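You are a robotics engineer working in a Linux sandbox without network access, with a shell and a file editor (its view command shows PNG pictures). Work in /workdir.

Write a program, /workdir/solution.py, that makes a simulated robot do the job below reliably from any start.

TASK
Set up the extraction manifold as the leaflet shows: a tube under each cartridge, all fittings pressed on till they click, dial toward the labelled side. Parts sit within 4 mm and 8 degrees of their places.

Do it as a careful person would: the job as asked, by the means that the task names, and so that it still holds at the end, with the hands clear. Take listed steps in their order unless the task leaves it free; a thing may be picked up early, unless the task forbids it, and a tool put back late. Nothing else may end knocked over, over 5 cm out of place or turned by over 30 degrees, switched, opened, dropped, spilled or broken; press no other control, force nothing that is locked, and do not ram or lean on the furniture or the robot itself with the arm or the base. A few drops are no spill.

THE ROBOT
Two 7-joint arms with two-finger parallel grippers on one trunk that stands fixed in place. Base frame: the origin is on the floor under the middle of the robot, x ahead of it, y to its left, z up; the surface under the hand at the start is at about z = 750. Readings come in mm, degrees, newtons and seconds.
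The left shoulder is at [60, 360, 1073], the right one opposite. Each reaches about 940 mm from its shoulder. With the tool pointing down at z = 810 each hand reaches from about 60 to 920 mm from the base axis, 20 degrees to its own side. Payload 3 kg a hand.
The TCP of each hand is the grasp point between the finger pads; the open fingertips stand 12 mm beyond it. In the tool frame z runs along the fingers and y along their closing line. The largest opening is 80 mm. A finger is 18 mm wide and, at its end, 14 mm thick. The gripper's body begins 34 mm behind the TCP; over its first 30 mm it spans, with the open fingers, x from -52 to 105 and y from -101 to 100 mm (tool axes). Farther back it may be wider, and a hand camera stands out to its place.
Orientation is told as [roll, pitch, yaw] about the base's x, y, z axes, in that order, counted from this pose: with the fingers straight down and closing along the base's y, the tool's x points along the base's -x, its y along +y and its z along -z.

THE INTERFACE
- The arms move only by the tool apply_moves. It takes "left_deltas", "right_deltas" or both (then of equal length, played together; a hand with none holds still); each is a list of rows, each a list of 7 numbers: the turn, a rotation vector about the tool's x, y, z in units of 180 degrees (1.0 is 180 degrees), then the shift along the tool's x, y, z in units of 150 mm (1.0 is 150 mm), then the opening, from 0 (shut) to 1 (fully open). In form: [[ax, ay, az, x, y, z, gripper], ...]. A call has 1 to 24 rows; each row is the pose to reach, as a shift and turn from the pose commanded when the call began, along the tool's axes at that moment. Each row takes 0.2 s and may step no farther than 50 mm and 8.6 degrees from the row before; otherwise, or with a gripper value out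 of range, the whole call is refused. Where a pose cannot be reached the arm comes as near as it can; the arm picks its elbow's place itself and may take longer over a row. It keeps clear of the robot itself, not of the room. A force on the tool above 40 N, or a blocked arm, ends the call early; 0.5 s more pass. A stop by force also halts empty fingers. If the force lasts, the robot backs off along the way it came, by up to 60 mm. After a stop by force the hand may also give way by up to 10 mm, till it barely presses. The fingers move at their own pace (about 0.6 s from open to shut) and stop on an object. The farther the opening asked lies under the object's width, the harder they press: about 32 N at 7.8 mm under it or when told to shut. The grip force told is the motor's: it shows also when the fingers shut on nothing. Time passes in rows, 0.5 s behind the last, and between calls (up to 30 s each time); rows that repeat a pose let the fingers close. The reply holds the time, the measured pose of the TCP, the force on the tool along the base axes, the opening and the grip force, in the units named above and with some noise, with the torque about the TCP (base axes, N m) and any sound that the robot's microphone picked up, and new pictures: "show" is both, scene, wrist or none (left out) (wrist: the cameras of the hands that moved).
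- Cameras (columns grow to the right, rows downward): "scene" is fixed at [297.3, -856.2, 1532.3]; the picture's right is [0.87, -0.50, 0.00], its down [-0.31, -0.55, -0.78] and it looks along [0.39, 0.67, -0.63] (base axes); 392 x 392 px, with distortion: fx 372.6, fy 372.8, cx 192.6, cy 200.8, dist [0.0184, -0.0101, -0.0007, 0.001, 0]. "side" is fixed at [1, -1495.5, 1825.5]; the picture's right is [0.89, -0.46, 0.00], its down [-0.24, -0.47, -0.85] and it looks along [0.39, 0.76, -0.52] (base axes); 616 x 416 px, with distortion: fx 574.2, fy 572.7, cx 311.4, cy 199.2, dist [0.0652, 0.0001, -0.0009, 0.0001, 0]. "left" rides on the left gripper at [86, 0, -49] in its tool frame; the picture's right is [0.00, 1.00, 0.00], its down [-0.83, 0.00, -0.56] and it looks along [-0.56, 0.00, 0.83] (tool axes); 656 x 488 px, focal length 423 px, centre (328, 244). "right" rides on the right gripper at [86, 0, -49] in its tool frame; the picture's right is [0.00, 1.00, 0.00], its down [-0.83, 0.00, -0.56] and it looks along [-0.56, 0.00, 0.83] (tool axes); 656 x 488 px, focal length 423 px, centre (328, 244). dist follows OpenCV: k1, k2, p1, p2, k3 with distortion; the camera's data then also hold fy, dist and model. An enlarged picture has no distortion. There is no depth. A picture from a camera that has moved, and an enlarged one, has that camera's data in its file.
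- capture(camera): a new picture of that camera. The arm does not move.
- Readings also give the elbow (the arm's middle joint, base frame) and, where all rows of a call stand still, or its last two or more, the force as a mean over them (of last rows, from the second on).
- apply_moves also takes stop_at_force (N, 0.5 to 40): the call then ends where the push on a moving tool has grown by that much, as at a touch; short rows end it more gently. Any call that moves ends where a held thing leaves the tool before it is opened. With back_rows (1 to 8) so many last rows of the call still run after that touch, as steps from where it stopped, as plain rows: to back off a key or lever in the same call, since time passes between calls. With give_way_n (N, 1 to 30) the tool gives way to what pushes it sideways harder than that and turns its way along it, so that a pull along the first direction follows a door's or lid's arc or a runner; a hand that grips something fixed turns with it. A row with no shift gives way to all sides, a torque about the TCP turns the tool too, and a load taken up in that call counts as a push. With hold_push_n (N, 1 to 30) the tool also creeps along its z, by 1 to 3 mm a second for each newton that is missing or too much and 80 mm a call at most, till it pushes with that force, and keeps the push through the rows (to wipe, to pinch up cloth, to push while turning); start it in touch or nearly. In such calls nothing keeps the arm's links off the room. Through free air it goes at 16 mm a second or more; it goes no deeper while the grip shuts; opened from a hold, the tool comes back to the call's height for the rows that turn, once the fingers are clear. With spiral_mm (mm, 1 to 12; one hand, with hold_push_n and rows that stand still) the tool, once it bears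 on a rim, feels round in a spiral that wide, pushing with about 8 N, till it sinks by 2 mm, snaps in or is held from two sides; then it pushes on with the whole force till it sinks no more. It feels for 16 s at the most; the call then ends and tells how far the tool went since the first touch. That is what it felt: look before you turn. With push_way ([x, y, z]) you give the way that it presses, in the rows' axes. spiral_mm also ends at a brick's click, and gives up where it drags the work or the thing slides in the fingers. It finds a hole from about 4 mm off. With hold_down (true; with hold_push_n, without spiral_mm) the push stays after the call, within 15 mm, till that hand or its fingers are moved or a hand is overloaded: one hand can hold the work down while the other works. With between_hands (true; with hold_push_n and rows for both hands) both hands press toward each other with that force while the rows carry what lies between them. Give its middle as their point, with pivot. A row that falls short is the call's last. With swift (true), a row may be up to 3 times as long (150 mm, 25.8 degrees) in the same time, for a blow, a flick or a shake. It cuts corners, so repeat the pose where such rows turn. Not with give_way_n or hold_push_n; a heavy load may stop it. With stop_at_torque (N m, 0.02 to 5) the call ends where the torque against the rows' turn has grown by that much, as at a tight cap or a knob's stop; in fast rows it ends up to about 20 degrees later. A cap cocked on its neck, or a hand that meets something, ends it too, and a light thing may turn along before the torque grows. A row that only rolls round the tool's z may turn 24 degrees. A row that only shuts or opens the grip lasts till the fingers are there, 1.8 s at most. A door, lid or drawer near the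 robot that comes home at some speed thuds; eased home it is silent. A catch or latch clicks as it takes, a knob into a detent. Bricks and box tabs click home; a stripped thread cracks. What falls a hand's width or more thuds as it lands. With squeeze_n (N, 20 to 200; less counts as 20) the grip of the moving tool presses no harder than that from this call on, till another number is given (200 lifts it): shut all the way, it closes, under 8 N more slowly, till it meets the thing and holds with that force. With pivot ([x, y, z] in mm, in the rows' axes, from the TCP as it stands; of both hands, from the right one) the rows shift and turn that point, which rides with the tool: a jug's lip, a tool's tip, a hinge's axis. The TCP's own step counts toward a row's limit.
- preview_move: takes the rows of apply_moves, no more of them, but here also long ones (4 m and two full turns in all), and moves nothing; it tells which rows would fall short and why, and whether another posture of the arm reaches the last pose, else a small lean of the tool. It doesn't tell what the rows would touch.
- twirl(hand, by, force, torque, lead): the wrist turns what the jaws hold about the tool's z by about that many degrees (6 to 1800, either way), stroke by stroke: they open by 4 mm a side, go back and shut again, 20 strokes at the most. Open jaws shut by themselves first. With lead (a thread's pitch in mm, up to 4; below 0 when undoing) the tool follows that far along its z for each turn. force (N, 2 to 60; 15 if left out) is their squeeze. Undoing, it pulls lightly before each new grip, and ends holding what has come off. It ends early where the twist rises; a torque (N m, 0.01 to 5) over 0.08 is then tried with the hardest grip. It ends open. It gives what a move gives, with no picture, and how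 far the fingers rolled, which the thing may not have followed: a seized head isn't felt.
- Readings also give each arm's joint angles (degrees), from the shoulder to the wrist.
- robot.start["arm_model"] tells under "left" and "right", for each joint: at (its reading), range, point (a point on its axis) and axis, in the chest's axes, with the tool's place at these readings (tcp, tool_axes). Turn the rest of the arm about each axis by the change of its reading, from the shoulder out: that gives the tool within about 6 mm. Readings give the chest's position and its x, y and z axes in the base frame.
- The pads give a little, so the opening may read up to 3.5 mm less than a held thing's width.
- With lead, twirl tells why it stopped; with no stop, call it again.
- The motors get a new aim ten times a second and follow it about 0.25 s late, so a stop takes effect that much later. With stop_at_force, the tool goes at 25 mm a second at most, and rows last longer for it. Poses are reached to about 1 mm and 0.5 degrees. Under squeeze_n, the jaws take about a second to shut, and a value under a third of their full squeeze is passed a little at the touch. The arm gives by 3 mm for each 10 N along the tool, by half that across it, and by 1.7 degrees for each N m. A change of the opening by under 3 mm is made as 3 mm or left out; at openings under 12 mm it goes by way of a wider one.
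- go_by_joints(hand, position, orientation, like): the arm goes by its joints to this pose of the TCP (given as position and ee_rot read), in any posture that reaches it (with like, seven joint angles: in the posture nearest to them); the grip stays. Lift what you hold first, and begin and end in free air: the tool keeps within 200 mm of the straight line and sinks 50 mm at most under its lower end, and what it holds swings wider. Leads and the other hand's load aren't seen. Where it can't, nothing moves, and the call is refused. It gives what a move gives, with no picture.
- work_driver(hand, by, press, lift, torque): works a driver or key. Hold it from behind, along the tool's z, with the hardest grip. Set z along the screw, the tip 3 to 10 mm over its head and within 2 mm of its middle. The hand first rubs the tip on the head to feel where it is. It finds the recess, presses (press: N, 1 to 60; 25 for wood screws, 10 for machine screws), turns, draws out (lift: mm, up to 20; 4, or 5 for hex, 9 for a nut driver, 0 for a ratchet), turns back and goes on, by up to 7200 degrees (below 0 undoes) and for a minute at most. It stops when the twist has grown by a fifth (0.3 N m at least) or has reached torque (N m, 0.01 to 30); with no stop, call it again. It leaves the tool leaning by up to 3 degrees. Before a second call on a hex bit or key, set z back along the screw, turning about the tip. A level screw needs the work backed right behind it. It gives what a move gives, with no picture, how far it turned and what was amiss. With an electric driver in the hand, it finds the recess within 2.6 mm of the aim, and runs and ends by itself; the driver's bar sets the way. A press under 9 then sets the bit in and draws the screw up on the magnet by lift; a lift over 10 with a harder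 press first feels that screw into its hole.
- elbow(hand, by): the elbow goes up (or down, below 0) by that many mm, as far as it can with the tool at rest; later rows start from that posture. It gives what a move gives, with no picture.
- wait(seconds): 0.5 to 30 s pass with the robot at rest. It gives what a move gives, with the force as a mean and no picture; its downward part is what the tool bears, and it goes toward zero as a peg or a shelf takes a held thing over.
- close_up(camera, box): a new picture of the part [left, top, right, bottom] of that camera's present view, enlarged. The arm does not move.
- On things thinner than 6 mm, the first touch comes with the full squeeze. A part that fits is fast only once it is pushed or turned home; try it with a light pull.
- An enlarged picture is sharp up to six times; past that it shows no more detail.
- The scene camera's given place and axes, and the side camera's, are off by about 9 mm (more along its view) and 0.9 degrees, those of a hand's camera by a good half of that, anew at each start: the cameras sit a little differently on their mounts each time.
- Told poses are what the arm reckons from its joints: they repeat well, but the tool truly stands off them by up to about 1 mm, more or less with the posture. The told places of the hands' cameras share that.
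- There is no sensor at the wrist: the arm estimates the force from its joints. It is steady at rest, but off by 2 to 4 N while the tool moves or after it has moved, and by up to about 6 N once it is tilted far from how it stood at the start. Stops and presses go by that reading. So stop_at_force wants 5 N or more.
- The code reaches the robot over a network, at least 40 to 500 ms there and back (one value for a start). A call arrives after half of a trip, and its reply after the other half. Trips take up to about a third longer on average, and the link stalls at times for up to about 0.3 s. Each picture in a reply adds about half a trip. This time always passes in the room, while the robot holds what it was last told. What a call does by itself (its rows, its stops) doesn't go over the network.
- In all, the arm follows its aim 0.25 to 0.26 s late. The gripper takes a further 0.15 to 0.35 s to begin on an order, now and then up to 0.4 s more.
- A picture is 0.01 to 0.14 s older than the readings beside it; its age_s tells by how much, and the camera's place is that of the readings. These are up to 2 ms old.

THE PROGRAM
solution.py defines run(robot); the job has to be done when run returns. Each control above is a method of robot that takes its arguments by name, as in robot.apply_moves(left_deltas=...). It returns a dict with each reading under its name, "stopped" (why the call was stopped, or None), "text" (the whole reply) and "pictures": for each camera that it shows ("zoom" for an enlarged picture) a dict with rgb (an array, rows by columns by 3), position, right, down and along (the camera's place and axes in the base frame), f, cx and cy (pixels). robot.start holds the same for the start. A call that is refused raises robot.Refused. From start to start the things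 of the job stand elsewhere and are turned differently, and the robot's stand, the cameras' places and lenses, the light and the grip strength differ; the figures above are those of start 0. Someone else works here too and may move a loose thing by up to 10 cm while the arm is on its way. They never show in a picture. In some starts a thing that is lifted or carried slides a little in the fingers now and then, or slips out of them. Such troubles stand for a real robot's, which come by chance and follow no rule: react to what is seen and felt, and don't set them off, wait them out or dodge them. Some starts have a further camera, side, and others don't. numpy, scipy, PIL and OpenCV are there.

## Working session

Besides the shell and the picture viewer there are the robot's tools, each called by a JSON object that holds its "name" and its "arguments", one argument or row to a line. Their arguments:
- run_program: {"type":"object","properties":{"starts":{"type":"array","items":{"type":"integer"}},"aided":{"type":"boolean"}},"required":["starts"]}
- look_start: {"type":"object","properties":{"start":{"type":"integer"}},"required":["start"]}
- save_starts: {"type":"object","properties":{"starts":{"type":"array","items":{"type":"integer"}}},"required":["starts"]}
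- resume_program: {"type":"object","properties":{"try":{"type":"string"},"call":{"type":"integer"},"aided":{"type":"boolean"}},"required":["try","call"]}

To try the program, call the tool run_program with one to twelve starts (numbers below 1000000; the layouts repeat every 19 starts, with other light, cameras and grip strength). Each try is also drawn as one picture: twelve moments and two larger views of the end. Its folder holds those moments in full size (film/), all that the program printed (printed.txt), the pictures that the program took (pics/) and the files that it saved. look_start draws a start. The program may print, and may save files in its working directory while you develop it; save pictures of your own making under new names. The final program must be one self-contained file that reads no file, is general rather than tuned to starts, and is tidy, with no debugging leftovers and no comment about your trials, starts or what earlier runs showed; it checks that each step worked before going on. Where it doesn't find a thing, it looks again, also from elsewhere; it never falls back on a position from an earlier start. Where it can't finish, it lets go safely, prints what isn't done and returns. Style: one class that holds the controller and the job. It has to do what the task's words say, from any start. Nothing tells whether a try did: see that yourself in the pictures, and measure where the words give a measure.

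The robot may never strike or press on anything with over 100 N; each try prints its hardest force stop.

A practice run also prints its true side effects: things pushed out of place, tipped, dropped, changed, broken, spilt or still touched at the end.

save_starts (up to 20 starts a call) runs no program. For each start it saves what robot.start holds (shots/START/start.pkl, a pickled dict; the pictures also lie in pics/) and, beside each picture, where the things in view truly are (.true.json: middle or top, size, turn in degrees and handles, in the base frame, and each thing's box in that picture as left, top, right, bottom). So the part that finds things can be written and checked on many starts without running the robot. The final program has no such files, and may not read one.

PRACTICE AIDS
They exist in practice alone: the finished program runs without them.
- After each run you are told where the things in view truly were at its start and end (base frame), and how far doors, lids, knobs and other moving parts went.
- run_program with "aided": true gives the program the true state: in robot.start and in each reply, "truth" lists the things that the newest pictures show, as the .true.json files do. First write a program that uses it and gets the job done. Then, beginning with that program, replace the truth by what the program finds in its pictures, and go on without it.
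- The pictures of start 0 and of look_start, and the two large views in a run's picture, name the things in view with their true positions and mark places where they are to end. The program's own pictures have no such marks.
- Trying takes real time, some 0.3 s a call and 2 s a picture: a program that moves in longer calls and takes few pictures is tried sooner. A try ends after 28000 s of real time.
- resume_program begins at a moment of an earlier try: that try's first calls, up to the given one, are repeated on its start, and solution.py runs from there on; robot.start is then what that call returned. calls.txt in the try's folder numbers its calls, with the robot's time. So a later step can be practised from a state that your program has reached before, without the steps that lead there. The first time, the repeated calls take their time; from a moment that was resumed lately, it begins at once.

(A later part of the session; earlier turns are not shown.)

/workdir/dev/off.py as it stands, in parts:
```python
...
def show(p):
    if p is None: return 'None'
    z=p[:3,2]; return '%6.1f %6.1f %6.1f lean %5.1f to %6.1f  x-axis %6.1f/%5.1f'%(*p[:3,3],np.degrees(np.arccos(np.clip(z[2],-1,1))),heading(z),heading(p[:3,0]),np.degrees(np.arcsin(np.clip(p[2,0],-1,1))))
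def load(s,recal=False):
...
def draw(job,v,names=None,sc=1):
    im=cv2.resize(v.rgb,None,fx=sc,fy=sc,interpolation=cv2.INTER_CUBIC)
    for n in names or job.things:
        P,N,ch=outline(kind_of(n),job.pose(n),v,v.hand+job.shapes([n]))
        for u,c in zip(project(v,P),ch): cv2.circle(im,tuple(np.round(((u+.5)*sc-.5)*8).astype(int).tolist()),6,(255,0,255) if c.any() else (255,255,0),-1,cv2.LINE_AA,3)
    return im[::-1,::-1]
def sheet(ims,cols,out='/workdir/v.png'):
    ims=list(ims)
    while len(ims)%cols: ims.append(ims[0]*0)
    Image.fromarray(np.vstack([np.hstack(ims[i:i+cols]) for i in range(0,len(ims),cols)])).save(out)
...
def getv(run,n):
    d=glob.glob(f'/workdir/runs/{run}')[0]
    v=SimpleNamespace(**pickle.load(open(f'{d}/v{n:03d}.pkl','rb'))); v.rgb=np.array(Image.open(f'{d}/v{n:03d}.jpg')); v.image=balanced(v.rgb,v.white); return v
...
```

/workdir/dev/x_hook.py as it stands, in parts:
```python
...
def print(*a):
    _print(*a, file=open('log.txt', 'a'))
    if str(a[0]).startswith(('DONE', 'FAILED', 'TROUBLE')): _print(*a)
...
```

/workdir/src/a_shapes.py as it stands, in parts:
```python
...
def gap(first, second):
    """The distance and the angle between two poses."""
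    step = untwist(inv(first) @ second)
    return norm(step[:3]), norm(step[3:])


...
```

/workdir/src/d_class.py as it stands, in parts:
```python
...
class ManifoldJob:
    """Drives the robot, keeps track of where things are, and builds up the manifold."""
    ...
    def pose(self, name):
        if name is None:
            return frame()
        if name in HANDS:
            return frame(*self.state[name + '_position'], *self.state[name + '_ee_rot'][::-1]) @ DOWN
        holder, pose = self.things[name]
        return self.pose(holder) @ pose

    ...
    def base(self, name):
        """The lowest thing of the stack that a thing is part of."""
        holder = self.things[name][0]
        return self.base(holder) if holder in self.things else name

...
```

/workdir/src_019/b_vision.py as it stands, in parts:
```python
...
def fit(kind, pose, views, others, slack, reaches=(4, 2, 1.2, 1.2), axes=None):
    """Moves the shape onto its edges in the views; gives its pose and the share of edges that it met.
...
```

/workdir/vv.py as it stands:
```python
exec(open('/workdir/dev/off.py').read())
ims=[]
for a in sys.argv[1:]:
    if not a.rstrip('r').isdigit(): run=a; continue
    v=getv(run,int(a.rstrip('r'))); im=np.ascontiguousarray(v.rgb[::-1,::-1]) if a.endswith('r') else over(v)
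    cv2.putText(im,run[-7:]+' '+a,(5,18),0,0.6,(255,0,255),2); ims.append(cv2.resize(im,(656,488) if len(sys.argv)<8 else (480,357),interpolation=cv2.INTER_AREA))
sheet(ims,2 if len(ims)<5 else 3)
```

```bash
cd /workdir; sed -i "s/; s\/ apply\/\/\"/; s\/ apply\/\/; s\/'stops so far': '[^']*',\\\\? \\\\?\/\/; s\/ {}\/\/\"/" lg.sh; cat lg.sh; echo; W=190 ./lg.sh 022_start112 351 366; echo; W=190 ./lg.sh 022_start118 366 381; echo; W=190 ./lg.sh 022_start118 566 660
```

```text
#!/bin/bash
# lg.sh run from to : log lines between two call numbers
awk -v a=$2 -v b=$3 '{ if (match($0,/#[0-9]+/)) n=substr($0,RSTART+1,RLENGTH-1)+0; else if ($1=="MOVE") n=$3+0; if (n>=a && n<=b) print }' /workdir/runs/$1/log.txt | sed -e "s/; the commanded pose now lies on the row's line, as far along as the tool got//; s/{'swift': True}/sw/; s/'stop_at_force': /F/; s/ (right hand)//; s/ (left hand)//; s/, 'push_way': \[[^]]*\]//; s/  */ /g; s/ apply//; s/'stops so far': '[^']*',\? \?//; s/ {}//" | grep -v '^TEXT' | cut -c1-${W:-170}

 #351 t592 r n1 sw p[ 331. -519.9 1100.1] F[ 0.5 -0.7 -0.8] o79.9 g0 
 found {'tube': 5, 'cartridge': 5, 'stopcock': 5, 'plug': 1, 'gauge': 1, 'rack': 1, 'tank': 1, 'lid': 1, 'carrier': 1}
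MOVE call 351 t592 step 10: stopcock 4 left -129/-0>-129/-1 to rack [-66. -27.5 6. ] cost 1.2 
 #352 t600 l n23 sw p[ 485.2 -168.1 823. ] F[ 0.7 -2. -0.3] o21.8 g0 
 fit v353 stopcock 0.88 d[-0.2 0.6 0.1] r[-0.3 -0.7 -0.4]
 #354 t601 l n3 p[ 484.5 -167.1 787.8] F[ 0.6 -1.9 0.2] o21.8 g0 
 #355 t603 l n5 {F10} p[ 484.6 -167. 762.3] F[ 1.3 -0.7 0.3] o21.8 g0 
 #356 t604 l n1 p[ 484.6 -167. 762.4] F[ 1.2 -0.8 0.9] o11.1 g31 
 #357 t607 l n9 sw p[ 485.7 -166.9 1072. ] F[-0.6 -1.2 -1.7] o11.1 g31 
 joints [ 40.4 21.5 6.5 89.3 -1.7 69.4 -81.3] asked [ 41.8 21.4 4.9 89.3 -1.1 69.3 -81.8]
 #358 t609 l go_by n0 p[ 524. -121.2 1072.1] F[ 1.8 -0.8 -0.2] o11.1 g31 
 #359 t612 l n8 sw p[ 524.5 -122.1 781. ] F[ 2.1 -0.6 0.9] o11.1 g31 
 #360 t613 l n4 {F8} p[ 523.9 -121.5 762.7] F[1.3 0.2 4.8] o11.1 g31 {'T': [0.26, 0.22, 0.15]}
 #361 t614 l n1 p[ 524. -121.6 762.8] F[ 2. -0.7 3.5] o11.1 g31 
 #362 t615 l n1 p[ 524. -121.7 762.5] F[ 2. -2.1 1.8] o27.8 g0 stopped in row 1: the force on the tool passed its limit at 40 N (the readings are from after the stop)
 #363 t617 l n4 p[ 523.6 -121. 806.9] F[ 1.4 -2.1 -0.1] o33.7 g0
 fit v364 stopcock 0.86 d[0.1 0.2 0.2] r[-0.2 -1. -0.2]
MOVE call 364 t617 step 10: stopcock 4 left -129/51>-34/-39 to rack [0. 0. 5.] cost 0.9 
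 #365 t620 l n7 sw p[ 524.2 -121.4 1078.7] F[ 0.7 -1.1 -0.9] o21.8 g0
 joints [ 67.3 35.9 -6.3 72.2 -42.1 94.8 -62. ] asked [ 68.3 36.2 -7.6 72.1 -41.6 94.7 -62.4]
 #366 t622 l go_by n0 p[ 494.8 -157.3 1078.7] F[ 2.2 -2.3 1. ] o21.8 g0

 #366 t654 l n24 {F24} p[ 566.4 -241.2 921.6] F[0.7 0.2 1. ] o10.7 g38 stopped in row 24: FORCE {'heard': 'snap'}
 #367 t656 l n1 p[ 566.6 -239.9 920.7] F[ 0.3 -0.4 -0.9] o33.8 g0 
 #368 t657 l n4 p[ 566.8 -239.6 965.9] F[ 0.4 -0.1 -2.4] o33.8 g0 
 fit v369 stopcock 0.75 d[-0.6 -0. 0.8] r[ 0.3 -1. -3.4]
MOVE call 369 t657 step 11: stopcock 1 left -76/-0>-106/-0 to rack [-73.6 -23.5 6. ] cost 2.3 
 #370 t663 l n14 sw p[386. 7.5 822.6] F[1. 0.3 0. ] o21.8 g0 
 fit v371 stopcock 0.85 d[-0.2 0.2 0.1] r[-0.1 0.8 -0. ]
 #372 t665 l n3 p[384.8 7.7 788.8] F[ 0.4 -0.3 0.2] o21.8 g0 
 #373 t667 l n5 {F10} p[385.1 7.7 762.6] F[0.9 0.3 1.3] o21.8 g0 
 #374 t669 l n1 p[385.2 7.7 762.7] F[ 1.8 -0.3 -0.1] o10.9 g38 
 #375 t671 l n8 sw p[378.1 -73.9 780.4] F[ 0.6 -1.6 1.1] o10.9 g38 
 #376 t673 l n4 {F8} p[378.8 -73.2 762.7] F[0.8 0.4 2.2] o10.9 g38 
 #377 t674 l n1 p[378.5 -73.2 762.7] F[ 1. -0.3 -0.6] o22.9 g0 stopped in row 1: the force on the tool passed its limit at 40 N (the readings are from after the stop)
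 #378 t676 l n4 p[378.6 -73.5 807.7] F[ 0.7 0.6 -0.4] o33.9 g0
 fit v379 stopcock 0.84 d[0.7 0.1 0.1] r[ 0.7 1. -1.2]
MOVE call 379 t676 step 11: stopcock 1 left -108/51>-3/-39 to rack [0. 0. 5.] cost 1.8 
 #380 t679 l n7 sw p[ 380.2 -72.9 1078.2] F[ 0.7 -0.5 -1.6] o21.9 g0
 joints [ 71.1 28.5 -2.5 81. -30.2 111.1 -39.4] asked [ 72.2 28.4 -3.7 81.2 -29.9 110.9 -39.7]
 #381 t681 l go_by n0 p[ 364.8 -117.8 1078.2] F[-1.4 -0.7 -3.2] o21.9 g0

 #566 t1016 r n1 p[382.1 31.8 768.6] F[-0.1 0.5 0.7] o14.1 g38
 #567 t1019 r n11 sw p[ 382.4 30.4 1153.8] F[-0.2 -2.1 0.1] o14.1 g38
 joints [ 96.8 -11.8 -52.7 124.3 -43.8 37. 56.6] asked [102.4 -13.4 -57.7 124.1 -47.2 38. 58.7]
 #568 t1022 r go_by n0 p[ 521.6 23.9 1154.1] F[ 0.6 -3.5 0.1] o14.1 g38
 #569 t1025 r n7 sw p[523.9 24.2 886.3] F[-1.3 -3.1 -0.1] o14.1 g38
 fit v570 cartridge 0.77 d[ 0.4 -0. 0.2] r[ 0. -0.5 0.1]
 fit v570 rack 0.01 d[-0. -0. 0.] r[ 0. -0. 0.]
 #571 t1027 r n5 p[521.8 24.2 846. ] F[-1.2 -3.4 -0.5] o14.1 g38
 fit v572 cartridge 0.73 d[ 0. -0.1 -0.2] r[-0. 0.1 -0. ]
 fit v572 rack 0.01 d[-0. -0. 0.] r[ 0. -0. -0.]
 #573 t1029 r n3 p[522.2 23.7 842.9] F[-1.4 -3.6 10.9] o14.1 g38 {'T': [0.25, 0.31, 0.49]}
 #574 t1030 r n1 p[522.4 24. 842.9] F[-1.5 -3.5 4.8] o14.1 g38 {'T': [0.26, 0.38, 0.5]}
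 #575 t1047 r n4 {'hold_push_n': 8, 'spiral_mm': 4} p[522.6 23.7 842.8] F[-1. -1.8 7.2] o14.1 g38 {'the right tool went since the first touch': [0.2, -0.3, -0.1], 'T': [0.44, 0.1, 0.41]}
 #576 t1048 r n1 p[522.8 22.8 842.6] F[-1.2 -1.7 3.2] o14.1 g38
 #577 t1049 r n6 {F12} p[522.6 22.5 842.6] F[-1.6 -3.3 2.1] o14.1 g38 stopped in row 3: FORCE
 #578 t1050 r n1 p[522.8 22.6 842.5] F[-2.4 -2.3 11. ] o14.1 g38 {'T': [0.27, 0.27, 0.29]}
 #579 t1051 r n1 p[522.6 22.5 842.6] F[-0.3 -1.3 4.2] o14.1 g38 {'T': [0.29, 0.22, 0.29]}
 #580 t1068 r n4 {'hold_push_n': 8, 'spiral_mm': 4} p[523. 21.6 842.4] F[-1.6 -2.6 5.8] o14.1 g38 {'the right tool went since the first touch': [0.4, -1.0, -0.1], 'T': [0.54, -0.08, 0.26]}
 #581 t1069 r n1 p[522.7 21.1 842.4] F[-0.5 -2.7 3.8] o14.1 g38
 #582 t1071 r n6 {F12} p[522.6 20.6 842.7] F[-1.5 -3.9 2. ] o14.1 g38 stopped in row 3: FORCE
 #583 t1072 r n1 p[522.3 20.6 842.6] F[-1.1 -4.1 11.5] o14.1 g39 {'T': [0.37, 0.24, 0.22]}
 #584 t1073 r n1 p[522. 23.7 851. ] F[-2.4 -3.9 -3.3] o14.1 g38
TROUBLE step 16 call 584 the cartridge does not go in
 #585 t1074 r n1 p[521.9 23.9 851.3] F[-2.2 -3.7 -3.1] o14.1 g38
 #586 t1076 r n8 sw p[ 522.5 23.3 1136.5] F[-1.8 -2.4 -0.4] o14.1 g38
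 joints [110.3 -6. -66.9 123.8 -29.3 25.6 34.4] asked [103. -4.7 -59.9 124.1 -26.7 24.8 32.8]
 #587 t1078 r go_by n0 p[ 522.7 63.7 1136.5] F[-2.1 -3.1 -1.3] o14.1 g38
 #588 t1080 r n7 sw p[522.8 64.3 886.7] F[-2.7 -3.7 -0.1] o14.1 g38
 fit v589 cartridge 0.65 d[-0.9 -0.5 0.3] r[-0.4 0.6 0.1]
 fit v589 rack 0.02 d[ 0. -0. 0.] r[ 0. 0. -0.]
 #590 t1082 r n5 p[522.4 64.3 845.6] F[-1.1 -3.1 -1.3] o14.1 g38
 fit v591 cartridge 0.72 d[-1.1 -0.1 0.3] r[ 0. 0.8 -0.3]
 fit v591 rack 0.02 d[-0. -0. -0.] r[-0. 0. -0.]
 #592 t1084 r n3 p[522.8 64.2 842.3] F[-3.2 -4.5 9.9] o14.1 g38 {'T': [0.17, 0.25, 0.3]}
 #593 t1085 r n1 p[523. 64.2 842.3] F[-2.2 -2.8 4.1] o14.1 g38 {'T': [0.24, 0.23, 0.3]}
 #594 t1102 r n4 {'hold_push_n': 8, 'spiral_mm': 4} p[522.4 63.4 842.3] F[ 0.5 -2.3 6.2] o14.1 g38 {'the right tool went since the first touch': [-0.4, -0.7, -0.2], 'T': [0.46, 0.11, 0.36]}
 #595 t1103 r n1 p[522.1 63.4 842.3] F[-0.2 -3.1 5.2] o14.1 g38 {'T': [0.38, 0.0, 0.2]}
 #596 t1104 r n6 {F12} p[522. 63.1 842.2] F[-2.3 -3.5 0.7] o14.1 g38 stopped in row 3: FORCE
 #597 t1105 r n1 p[521.9 63. 842. ] F[-1.7 -3.3 8.6] o14.1 g37 {'T': [0.33, 0.03, 0.02]}
 #598 t1106 r n1 p[521.9 63. 842.1] F[-0.7 -2.4 4.9] o14.1 g38 {'T': [0.38, -0.02, 0.02]}
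 #599 t1123 r n4 {'hold_push_n': 8, 'spiral_mm': 4} p[522.5 61.5 839.8] F[ 2.5 -4.1 8.2] o13.9 g38 {'the right tool went since the first touch': [0.7, -1.4, -2.2], 'T': [0.31, -0.05, 0.3]}
 #600 t1124 r n1 p[520.9 61.7 840. ] F[-0.2 -2.9 3.2] o13.9 g38
 #601 t1126 r n5 {F12} p[520.5 61.3 839.8] F[-1.7 -4.1 1.3] o13.9 g38 stopped in row 3: FORCE
 #602 t1127 r n1 p[520.2 61.9 839.6] F[-1. -6.1 9.5] o13.9 g38 {'T': [0.23, 0.18, 0.43]}
 #603 t1128 r n1 p[522.4 64.4 850.4] F[-1.3 -4.7 -0.9] o13.9 g38
TROUBLE step 16 call 603 the cartridge does not go in
 #604 t1128 r n1 p[522.5 64.2 850.7] F[-1.4 -4.6 -0.7] o13.9 g38
 #605 t1131 r n10 sw p[ 417.4 -116.8 875.7] F[-1.5 -1.4 0. ] o13.9 g38
 #606 t1136 r n21 {F6} p[ 418. -115.4 790.8] F[-0.7 -3.3 -1.5] o13.9 g38 stopped in row 16: FORCE
 #607 t1138 r n1 p[ 418.2 -115.4 790.9] F[-0.4 -3.1 -1.4] o36.9 g0
 #608 t1139 r n4 p[ 417.2 -115.6 835.9] F[-0.3 -0.7 -1. ] o36.9 g0
 #609 t1142 r n9 sw p[ 418. -115.3 1141.4] F[-1. -1.5 -1.2] o36.9 g0
 joints [-28.4 -45.3 -1.8 148.2 -1.3 77.1 -29.4] asked [-29.1 -45.3 -1.2 148.3 -0.8 77. -29.8]
 #610 t1146 r go_by n0 p[ 329.7 -520.4 1141.3] F[-0.8 -1.6 -0.7] o36.9 g0
 #611 t1147 r n2 sw p[ 330.8 -519.4 1099.5] F[-0.5 -0.9 -1.4] o36.9 g0
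 #612 t1149 l n6 sw p[ 459.2 149.3 1110.8] F[ 0.8 0.8 -0.7] o79.6 g0
 #615 t1152 l n6 sw p[ 543. 313.2 1066.4] F[ 0.2 0.3 -0.6] o79.6 g0
 #618 t1155 l n7 sw p[ 612.1 110.2 1045.4] F[-0.2 0.7 -2.5] o79.6 g0
 #621 t1159 l n6 sw p[ 545.6 21. 1058.8] F[ 1.3 1.3 -1.2] o79.6 g0
 #624 t1165 l n2 sw p[ 545.4 21.3 1134.1] F[ 1.2 0.4 -1.3] o79.6 g0
 joints [-23.3 -49.1 -0.4 151.4 -0.3 77.9 -23.6] asked [-23.3 -49.2 -0.6 151.5 -0.4 77.7 -23.5]
 #625 t1169 l go_by n0 p[ 330. 479.3 1133.9] F[ 0.8 -1. -0.3] o79.6 g0
 #626 t1170 l n1 sw p[ 330.2 480.3 1099.7] F[ 1.2 -0.4 -0.5] o79.6 g0
 found {'tube': 5, 'cartridge': 5, 'stopcock': 5, 'plug': 1, 'gauge': 1, 'rack': 1, 'tank': 1, 'lid': 1, 'carrier': 1}
MOVE call 626 t1170 step 16: cartridge 4 left 1/0>-95/1 to rack [-80.7 8.9 7.2] cost 1.6 
 #627 t1173 r n2 sw p[ 527.7 -514.7 1142.2] F[-0.7 -1.3 -1.1] o80.0 g0
 joints [-28.7 -45.5 -1.4 148.2 -1.2 77.1 -29.4] asked [-29.1 -45.4 -1.2 148.1 -0.8 77.2 -29.8]
 #628 t1175 r go_by n0 p[ 329.9 -519.8 1142.2] F[ 0.3 -0.9 -1.5] o80.0 g0
 #629 t1177 r n2 sw p[ 330. -520. 1100.3] F[-0.6 -0.2 -0.8] o80.0 g0
 #630 t1182 l n19 sw p[ 423.6 -115.7 827.3] F[ 1.3 0.1 -1. ] o25.6 g0
 fit v631 cartridge 0.82 d[-0.3 0.5 0.8] r[-0. 0.8 -0.4]
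 #632 t1184 l n3 p[ 421.2 -115.4 791.1] F[ 1.5 -0.9 0.5] o25.6 g0
 #633 t1186 l n5 {F10} p[ 421.6 -115.6 766.3] F[ 1.1 -0.4 1.1] o25.6 g0
 #634 t1187 l n1 p[ 421.6 -115.5 766.4] F[ 1.1 -0.7 1. ] o13.9 g38
 #635 t1191 l n14 sw p[387.4 -50.5 783.4] F[1. 0.6 0.4] o13.9 g38
 #636 t1192 l n4 {F8} p[388.2 -50.4 765.9] F[ 1.3 -1. 3.8] o13.9 g38
 #637 t1194 l n1 p[388.1 -50.3 764.8] F[ 1.7 -0.4 1. ] o36.9 g0
 #638 t1195 l n4 p[388. -50.1 809.8] F[ 0.9 -0.9 -1.4] o36.9 g0
 fit v639 cartridge 0.84 d[1.2 0.6 0.5] r[ 0.6 -0.1 -0.3]
MOVE call 639 t1195 step 16: cartridge 4 left -96/51>-96/-37 to rack [68. 42. 4.] cost 1.2 
 #640 t1199 l n9 sw p[ 387.9 -49.7 1131.8] F[ 0.9 -0.6 -0.9] o25.9 g0
 joints [ 67.3 32.6 -2.1 66.4 -27.1 124.2 -37.4] asked [ 68.4 32.6 -3.9 66.5 -26.7 124.1 -37.7]
 #641 t1203 l go_by n0 p[ 382.2 -106.5 1131.4] F[-1. -1.1 -4.7] o25.9 g0 {'T': [0.7, -0.2, -0.34]}
 #642 t1206 l n9 sw p[ 384.1 -104.3 806.9] F[-2.3 -1.9 -2.9] o25.9 g0
 fit v643 cartridge 0.77 d[-0.4 -0.2 -0.5] r[-0.5 0. 0. ]
 #644 t1208 l n3 p[385.2 -78.8 785.5] F[-1.2 -1.6 -3.3] o25.9 g0
 #645 t1210 l n5 {F10} p[386.2 -59.4 768.2] F[-1.3 -2.9 -3.2] o25.9 g0
 #646 t1211 l n1 p[387.6 -58.9 768.2] F[-1.5 -2.6 -3.6] o14.1 g38
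 #647 t1214 l n11 sw p[ 387.2 -59.4 1153.5] F[-1. -1.5 -3.4] o14.1 g38
 joints [ 41. -2.1 -14.6 115. 39.9 59.6 -88.3] asked [ 25.2 -2.1 0.9 115.1 40.4 59.8 -88.5]
 #648 t1217 l go_by n0 p[ 544.1 24. 1153.5] F[ 2.4 -0.4 0.7] o14.1 g39
 #649 t1220 l n7 sw p[544.4 25. 887.3] F[2.2 1.6 1.7] o14.1 g38
 fit v650 cartridge 0.84 d[ 0. 0.2 -0.1] r[ 0.2 -0.1 -0.2]
 fit v650 rack 0.49 d[-0.3 -0.5 -0. ] r[-0. 0. 0.]
 #651 t1222 l n5 p[543.4 24.4 846.6] F[3. 1.2 0.6] o14.1 g38
 fit v652 cartridge 0.84 d[ 0.8 -0.6 0.3] r[-0.5 -0.6 -0.6]
 fit v652 rack 0.51 d[-0.2 -0.8 -0.2] r[-0. 0. 0.1]
 #653 t1224 l n3 p[543.8 23.6 838.9] F[2.6 0.4 1.6] o14.1 g38
 #654 t1225 l n5 {F12} p[543.7 23.8 815.9] F[2.8 1.2 1.3] o14.1 g38
 #655 t1226 l n1 p[544. 23.9 813. ] F[2.7 1.4 4.4] o14.1 g38 {'T': [0.02, 0.29, -0.11]}
 #656 t1227 l n1 p[543.9 23.9 813. ] F[3. 1.2 2.6] o14.1 g38
 #657 t1229 l n1 p[543.9 24. 812.9] F[2.7 1.5 2. ] o37.0 g0
 #658 t1230 l n4 p[544.1 23.4 858.8] F[ 2.3 0.4 -0.5] o37.0 g0
 fit v659 cartridge 0.87 d[-0.6 -0.4 -0. ] r[0. 0.4 0. ]
MOVE call 659 t1230 step 16: cartridge 4 right 129/-0>57/-1 to stopcock 5 [ 0. 0. 29.] cost 0.3 
 #660 t1234 l n7 sw p[ 544.2 23.1 1133.5] F[2.6 0.2 0.2] o37.0 g0
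 joints [-23.4 -49.3 -0.5 151.6 -0.3 77.5 -23.6] asked [-23.3 -49.2 -0.6 151.5 -0.4 77.7 -23.5]
```

```bash
cd /workdir; export OMP_NUM_THREADS=1; grep -n "passed its limit" runs/022_start111/log.txt | cut -c1-200; grep -E "MOVE.*to stopcock|snap|click" runs/022_start118/log.txt | grep -v TEXT| tail -12 | cut -c1-170; python vv.py 022_start118 510 570 572 022_start111 378
```

```text
367:   #339 t541 r apply n1  p[436.4 170.6 762.9] F[ 1.5 -2.7  5.3] o21.0 g0 stopped in row 1 (right hand): the force on the tool passed its limit at 40 N (the readings are from after the stop) {'stop
MOVE call 452 t810 step 13: cartridge 1 right 135/0>73/-1 to stopcock 3 [ 0.  0. 29.] cost 0.1 
   #464 t834 r apply n24 {'stop_at_force': 24} p[ 566.5 -133.2  968.2] F[ 0.2 -1.7  0.4] o14.2 g38 stopped in row 22 (right hand): FORCE; the commanded pose now lies on t
MOVE call 467 t836 step 14: cartridge 2 right 90/0>87/0 to stopcock 4 [ 0.  0. 29.] cost 0.2 
   #477 t858 r apply n24 {'stop_at_force': 24} p[ 567.7 -160.   968.4] F[-0.4 -0.9  0.7] o14.5 g38 stopped in row 21 (right hand): FORCE; the commanded pose now lies on t
MOVE call 501 t897 step 15: cartridge 5 left -30/0>-90/0 to stopcock 2 [ 0.  0. 29.] cost 0.2 
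MOVE call 535 t953 step 15: cartridge 5 right 135/-0>75/-0 to stopcock 2 [ 0.  0. 29.] cost 0.3 
   #548 t984 r apply n24 {'stop_at_force': 24} p[ 568.9 -189.2  968.4] F[-1.7 -1.3 -0.3] o14.2 g38 stopped in row 21 (right hand): FORCE; the commanded pose now lies on t
MOVE call 659 t1230 step 16: cartridge 4 right 129/-0>57/-1 to stopcock 5 [ 0.  0. 29.] cost 0.3 
   #674 t1262 r apply n24 {'stop_at_force': 24} p[ 566.4 -240.4  968.5] F[-1.9 -2.3  1.2] o14.5 g38 stopped in row 22 (right hand): FORCE; the commanded pose now lies on 
MOVE call 677 t1265 step 17: cartridge 3 right 144/-0>89/-0 to stopcock 1 [ 0.  0. 29.] cost 0.1 
   #687 t1289 r apply n24 {'stop_at_force': 24} p[ 567.2 -268.3  969.3] F[-1.5 -1.9 -0.8] o14.5 g38 stopped in row 21 (right hand): FORCE; the commanded pose now lies on 
   #700 t1314 r apply n24 {'stop_at_force': 24} p[ 611.3 -215.9  929.7] F[ 1.5 -0.6  0.8] o40.5 g38 stopped in row 19 (right hand): FORCE; the commanded pose now lies on 
```

View /workdir/v.png

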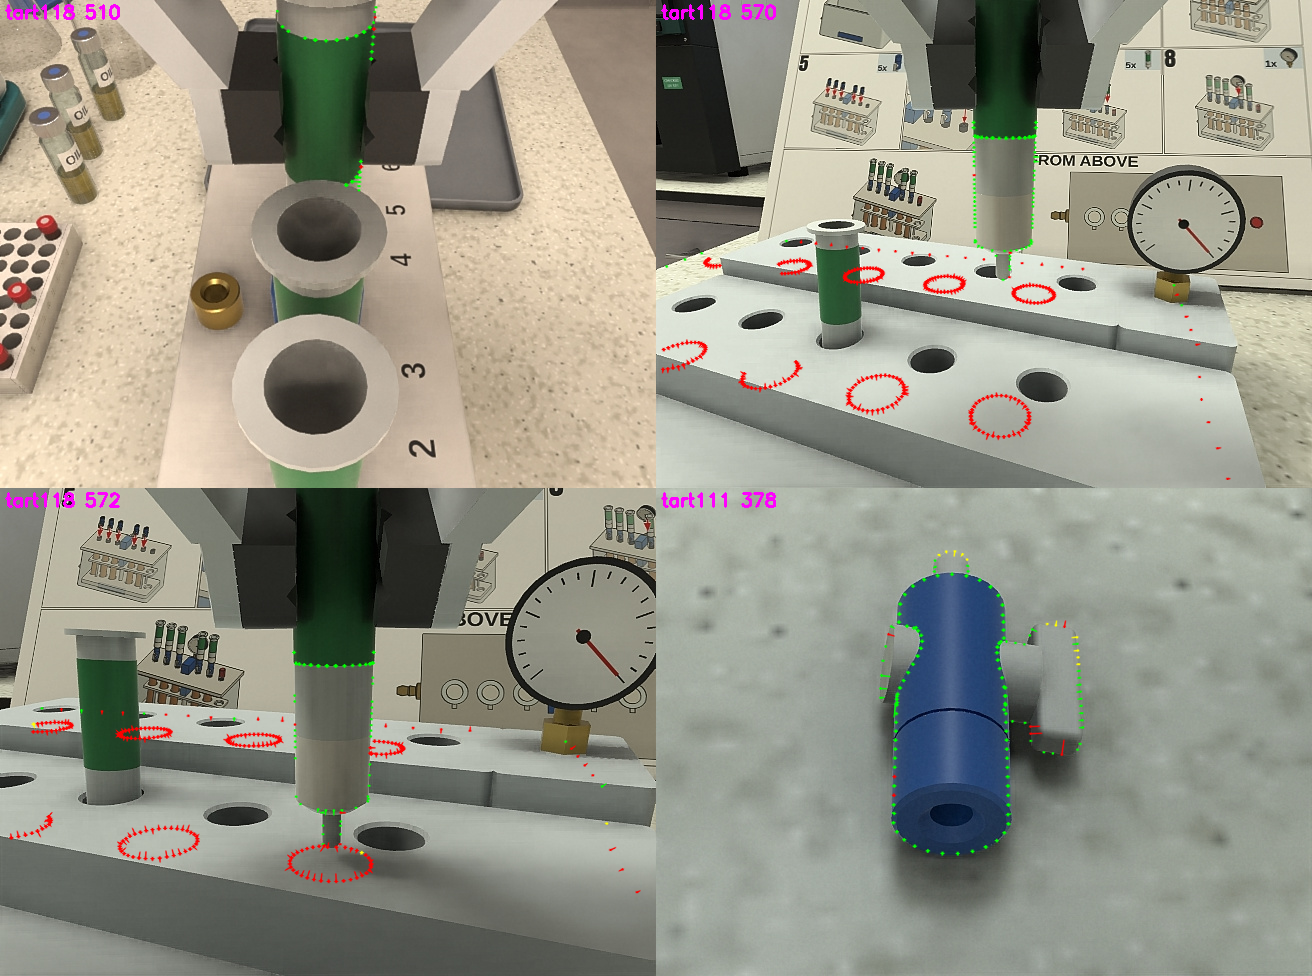

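```bash
cd /workdir; export OMP_NUM_THREADS=1; W=150 ./lg.sh 022_start118 513 566 | grep -v joints; cat > t83.py <<'E'
exec(open('/workdir/dev/off.py').read())
last=None
for f in sorted(glob.glob('runs/%s/state*.pkl'%sys.argv[1])):
    st=pickle.load(open(f,'rb'))[1]; p=st['things'][sys.argv[2]][1]
    if last is None or gap(last,p)[0]>0.3: print(f[-8:-4],show(p))
    last=p
E
python t83.py 022_start118 rack
```

```text
 #514 t924 l n5 p[529. 26.7 843.7] F[ 0.3 -0.7 1.6] o14.5 g38
 fit v515 cartridge 0.82 d[-0.1 -0.1 -0.2] r[-0. 0.1 -0. ]
 fit v515 rack 0.43 d[-0.4 0.9 -0. ] r[-0. 0. 0.]
 #516 t926 l n3 p[529.5 26.5 835.8] F[-0.7 -0.2 -0.2] o14.5 g38
 #517 t927 l n5 {F12} p[530. 26.5 812.9] F[ 0.8 -1.1 0.5] o14.5 g38
 #518 t928 l n1 p[530. 26.1 810.3] F[ 0.8 -1.1 2.4] o14.5 g38
 #519 t930 l n1 p[529.7 26.5 809.3] F[ 1.4 -1. 0.6] o36.6 g0
 #520 t931 l n4 p[529.5 26.7 854.6] F[ 0.5 -1.1 -0.6] o36.6 g0
 fit v521 cartridge 0.90 d[-0.4 0.9 0. ] r[ 0. 0.4 -0. ]
 #522 t936 l n18 sw p[ 328.4 478.2 1100. ] F[ 2.1 -0.8 -0.5] o36.6 g0
 #523 t939 l n7 sw p[ 432.4 117.7 1136.1] F[ 0. -0.1 -0.3] o79.6 g0
 #526 t942 l n6 sw p[ 524.9 273.5 1078.7] F[ 0.1 -1.2 -0.8] o79.6 g0
 #529 t945 l n8 sw p[ 580.9 95.3 1071.9] F[ 1.4 0.9 -0.3] o79.6 g0
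 #532 t948 l n5 sw p[ 520.3 -27.1 1086.2] F[ 0.5 0.4 -0.6] o79.6 g0
 #535 t953 r n11 sw p[ 330.2 -518.4 1099.8] F[-0.4 -1. -0.8] o80.0 g0
 found {'tube': 5, 'cartridge': 5, 'stopcock': 5, 'plug': 1, 'gauge': 1, 'rack': 1, 'tank': 1, 'lid': 1, 'carrier': 1}
MOVE call 535 t953 step 15: cartridge 5 right 135/-0>75/-0 to stopcock 2 [ 0. 0. 29.] cost 0.3 
 #536 t958 l n16 sw p[ 330.5 479.9 1099.1] F[ 1.9 -0.6 -0.8] o79.6 g0
 #537 t963 r n19 sw p[531.9 24.8 869.3] F[-0.9 -2. -1.2] o25.9 g0
 fit v538 cartridge 0.89 d[-0.5 0.2 0.4] r[-0.1 0.3 0.6]
 #539 t965 r n3 p[529.9 26.9 835. ] F[-0.8 -1.2 -2.2] o25.9 g0
 #540 t967 r n5 {F10} p[530.4 26.7 810.5] F[-0.3 -1.1 -0.4] o25.9 g0
 #541 t968 r n1 p[530.3 26.7 810.5] F[-0.4 -0.5 -0.7] o14.2 g38
 #542 t971 r n10 sw p[ 529.5 27.3 1140.3] F[-0.7 -1.2 -1.5] o14.2 g38
 #543 t974 r go_by n0 p[ 566.9 -188.8 1140.2] F[-2.1 -2.2 -0.5] o14.2 g38
 #544 t976 r n4 sw p[ 567.2 -190.9 994.2] F[-0.9 -1.1 -0.4] o14.2 g38
 fit v545 cartridge 0.85 d[ 0.1 0.2 -0.2] r[ 0.3 -0. -0. ]
 fit v545 stopcock 0.71 d[ 0.4 -0.2 0. ] r[ 0. 0. -5.3]
 #546 t978 r n2 p[ 567.4 -188.9 981.1] F[-0.8 -0.3 0. ] o14.2 g38
 fit v547 cartridge 0.86 d[-0.3 0.1 -0.1] r[0. 0.2 0.1]
 fit v547 stopcock 0.75 d[ 0.4 -0.3 0. ] r[ 0. 0. -5.8]
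 #548 t984 r n24 {F24} p[ 568.9 -189.2 968.4] F[-1.7 -1.3 -0.3] o14.2 g38 stopped in row 21: FORCE {'heard': 'snap', }
 #549 t985 r n1 p[ 568. -190. 967.7] F[-1.2 -1. -1.8] o37.4 g0
 #550 t986 r n4 p[ 567.9 -189.7 1012.5] F[-0.8 -1.3 -2.3] o37.4 g0
 fit v551 cartridge 0.86 d[-0.2 -0.6 0. ] r[0.2 0.5 0.5]
MOVE call 551 t986 step 16: cartridge 4 right 67/-0>87/-0 to rack [-83.2 -8.9 7.2] cost 4.5 
 #552 t993 r n19 sw p[454.9 240.7 826.2] F[-1.3 -1.5 -0.9] o45.3 g0
 fit v553 cartridge 0.86 d[ 0.5 1.5 -0.2] r[ 0.1 -0.2 0. ]
 #554 t995 r n3 p[453.1 241.9 791.1] F[-1.5 -2. -1.2] o45.3 g0
 #555 t997 r n5 {F10} p[453.9 242.1 765.1] F[-0.4 -1.6 -0.6] o45.3 g0
 #556 t998 r n1 p[453.7 241.5 765.7] F[-0.7 -0.5 -1.3] o13.9 g37
 #557 t1002 r n12 sw p[382.9 25.4 784.8] F[-1.6 -1.4 -0.5] o13.9 g38
 #558 t1003 r n4 {F8} p[381.9 25.2 764.6] F[-2.1 -3.2 3.8] o13.9 g37
 #559 t1005 r n1 p[382. 25.4 764.6] F[-1. -1.4 -1.1] o36.9 g0
 #560 t1007 r n4 p[381.4 24.1 808.1] F[-0.6 -1.1 -2.2] o36.9 g0
 fit v561 cartridge 0.86 d[-0.7 -0.8 0.3] r[-0.3 0. -0.6]
MOVE call 561 t1007 step 16: cartridge 4 right 86/51>15/-37 to rack [68. 42. 4.] cost 1.3 
 #562 t1010 r n9 sw p[385.8 80.2 807.3] F[ 0.1 -0.6 -0.5] o25.9 g0
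 fit v563 cartridge 0.85 d[ 0. -0.3 -0.2] r[ 0.2 -0. 0. ]
 #564 t1012 r n3 p[383.9 52.3 784.7] F[ 1.1 0.2 -0.5] o25.9 g0
 #565 t1014 r n5 {F10} p[382. 31.7 768.4] F[ 0.2 -0.2 -0.4] o25.9 g0
 #566 t1016 r n1 p[382.1 31.8 768.6] F[-0.1 0.5 0.7] o14.1 g38
0016  461.8  -16.3  750.0 lean   0.0 to -100.6  x-axis   -0.0/  0.0
0047  462.1  -16.5  750.0 lean   0.0 to  -57.0  x-axis    0.0/ -0.0
0535  462.3  -16.0  750.0 lean   0.0 to  -10.8  x-axis    0.2/ -0.0
0626  471.2  -18.6  750.0 lean   0.0 to  -17.8  x-axis   -6.0/ -0.0
```

```bash
cd /workdir; export OMP_NUM_THREADS=1; cat > t84.py <<'E'
exec(open('/workdir/dev/off.py').read())
run=sys.argv[1]; st=pickle.load(open(f'runs/{run}/state{int(sys.argv[2]):04d}.pkl','rb'))[1]
job=ManifoldJob.__new__(ManifoldJob); vars(job).update(st)
ims=[]
for n in sys.argv[3:]:
    v=getv(run,int(n)); im=np.ascontiguousarray(draw(job,v,[k for k in job.things if job.base(k) and job.things[job.base(k)][0] is None])); cv2.putText(im,n,(5,20),0,.6,(255,0,255),2); ims.append(im)
sheet(ims,2)
E
python t84.py 022_start118 551 553 561 563 570; ls runs/022_start118/film | head -20
```

```text
00_0s.png
01_51s.png
02_98s.png
03_164s.png
04_229s.png
05_321s.png
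06_445s.png
07_613s.png
08_800s.png
09_987s.png
10_1160s.png
11_1321s.png
```

View /workdir/v.png

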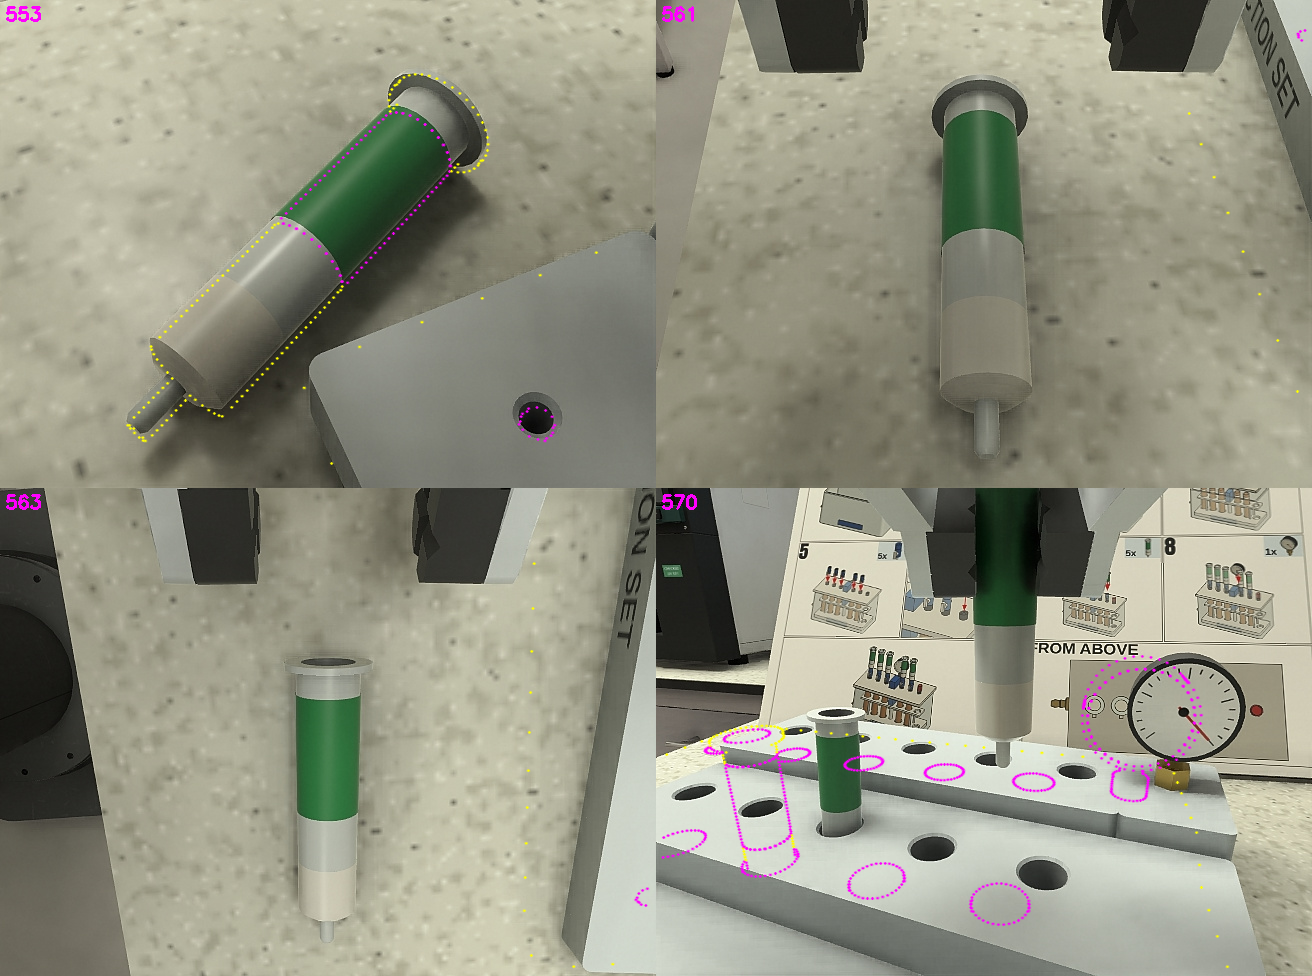

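```bash
cd /workdir; export OMP_NUM_THREADS=1; W=170 ./lg.sh 022_start118 467 481 | grep -v joints; grep -h "fit v.* rack" runs/022_*/log.txt | awk '{print int($4*20)/20}' | sort -n | uniq -c | tr '\n' ';'; echo; grep "fit v.* rack 0.[01]" runs/022_*/log.txt | cut -c14-100 | head -40; ls runs/022_start118 | grep -v "^v[0-9]\|^state\|^survey"
```

```text
MOVE call 467 t836 step 14: cartridge 2 right 90/0>87/0 to stopcock 4 [ 0. 0. 29.] cost 0.2 
 #468 t841 r n13 sw p[530.6 67.8 869.5] F[ 0.3 -0.6 -1.2] o26.2 g0
 fit v469 cartridge 0.89 d[0.1 0.9 0.4] r[ 0.2 0.1 -0.1]
 #470 t843 r n3 p[531. 68. 835.9] F[-1.5 -0.9 -1.4] o26.2 g0
 #471 t845 r n5 {F10} p[529.9 68.3 810.7] F[-0.9 -0.4 -0.5] o26.2 g0
 #472 t846 r n1 p[529.9 68.3 810.9] F[-0.9 -0.5 -0.4] o14.5 g38
 #473 t851 r n18 sw p[ 567.4 -161. 994.3] F[-0.1 -0.9 -1.3] o14.5 g38
 fit v474 cartridge 0.84 d[0.2 0.5 0.3] r[ 0.5 -0.2 -0. ]
 fit v474 stopcock 0.74 d[-1. 0.5 0. ] r[ 0. -0. -1.7]
 #475 t852 r n2 p[ 567.1 -160.6 980.4] F[ 0.2 -1.5 -0.4] o14.5 g38
 fit v476 cartridge 0.80 d[-0.1 0.3 0. ] r[ 0.2 -0. -0. ]
 fit v476 stopcock 0.73 d[-0.9 0.5 0.1] r[ 0. -0. -1.3]
 #477 t858 r n24 {F24} p[ 567.7 -160. 968.4] F[-0.4 -0.9 0.7] o14.5 g38 stopped in row 21: FORCE {'heard': 'snap', }
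 #478 t859 r n1 p[ 566.2 -160.1 967.4] F[-0.3 -0.5 -0.6] o36.6 g0
 #479 t861 r n4 p[ 566.6 -160.6 1013.3] F[-1.4 -1.9 -1.8] o36.6 g0
 fit v480 cartridge 0.84 d[ 0.1 -0.4 0.4] r[-0.3 -0. -0.1]
MOVE call 480 t861 step 15: cartridge 5 left -150/52>-90/-36 to rack [68. 42. 4.] cost 1.7 
 #481 t865 r n13 sw p[ 329.9 -518.7 1100.8] F[-0.9 -0.2 -1.1] o36.6 g0
      4 0;      3 0.25;      7 0.3;     16 0.35;     36 0.4;     51 0.45;     41 0.5;     29 0.55;     18 0.6;      4 0.65;      1 0.7;
t118/log.txt:  fit v570 rack 0.01 d[-0. -0.  0.] r[ 0. -0.  0.]
t118/log.txt:  fit v572 rack 0.01 d[-0. -0.  0.] r[ 0. -0. -0.]
t118/log.txt:  fit v589 rack 0.02 d[ 0. -0.  0.] r[ 0.  0. -0.]
t118/log.txt:  fit v591 rack 0.02 d[-0. -0. -0.] r[-0.  0. -0.]
calls.txt
film
film.png
log.txt
pics
printed.txt
solution.py
```

```bash
cd /workdir; export OMP_NUM_THREADS=1; cat > t85.py <<'E'
exec(open('/workdir/dev/off.py').read())
run='022_start118'
st=pickle.load(open(sorted(glob.glob(f'runs/{run}/state*.pkl'))[-1],'rb'))[1]
job=ManifoldJob.__new__(ManifoldJob); vars(job).update(st)
print(job.placed)
ims=[]
for n in (480,545,547,551):
    v=getv(run,n)
    for c in ('cartridge 1','cartridge 2'):
        p,sc=fit('cartridge',job.pose(c),[v],[],np.array([3,3,3,3,3,1]),(4,2,1.2,1.2))
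        print(n,c,show(p),'%.2f'%sc)
    im=np.ascontiguousarray(v.rgb[::-1,::-1]); cv2.putText(im,str(n),(5,20),0,.6,(255,0,255),2); ims.append(im)
sheet(ims,2)
E
python t85.py; python - <<'E'
from PIL import Image
im=Image.open('/workdir/runs/022_start118/film.png'); print(im.size)
E
```

```text
{0: 'carrier', 1: 'tube 1', 2: 'tube 2', 3: 'tube 3', 4: 'tube 4', 5: 'tube 5', 6: 'lid', 7: 'stopcock 3', 8: 'stopcock 4', 9: 'stopcock 2', 10: 'stopcock 5', 11: 'stopcock 1', 12: 'plug 1', 13: 'cartridge 1', 14: 'cartridge 2', 15: 'cartridge 5', 16: 'cartridge 4', 17: 'cartridge 3'}
480 cartridge 1  567.3 -133.8  912.3 lean   0.4 to -122.3  x-axis  -60.8/ -0.2 0.31
480 cartridge 2  566.9 -161.4  912.4 lean   0.9 to   97.9  x-axis   -3.3/  0.2 0.86
545 cartridge 1  567.9 -133.3  912.1 lean   0.8 to -152.0  x-axis  -60.8/  0.0 0.20
545 cartridge 2  567.3 -161.1  912.3 lean   0.9 to   67.2  x-axis   -3.3/ -0.3 0.65
547 cartridge 1  568.2 -133.5  912.1 lean   1.4 to -170.5  x-axis  -60.8/  0.5 0.21
547 cartridge 2  567.1 -161.3  912.3 lean   1.0 to   75.4  x-axis   -3.3/ -0.2 0.44
551 cartridge 1  567.6 -134.0  912.2 lean   0.2 to   65.9  x-axis  -60.8/  0.1 0.39
551 cartridge 2  567.1 -161.2  911.9 lean   0.9 to   62.9  x-axis   -3.3/ -0.4 0.59
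(1280, 1000)
```

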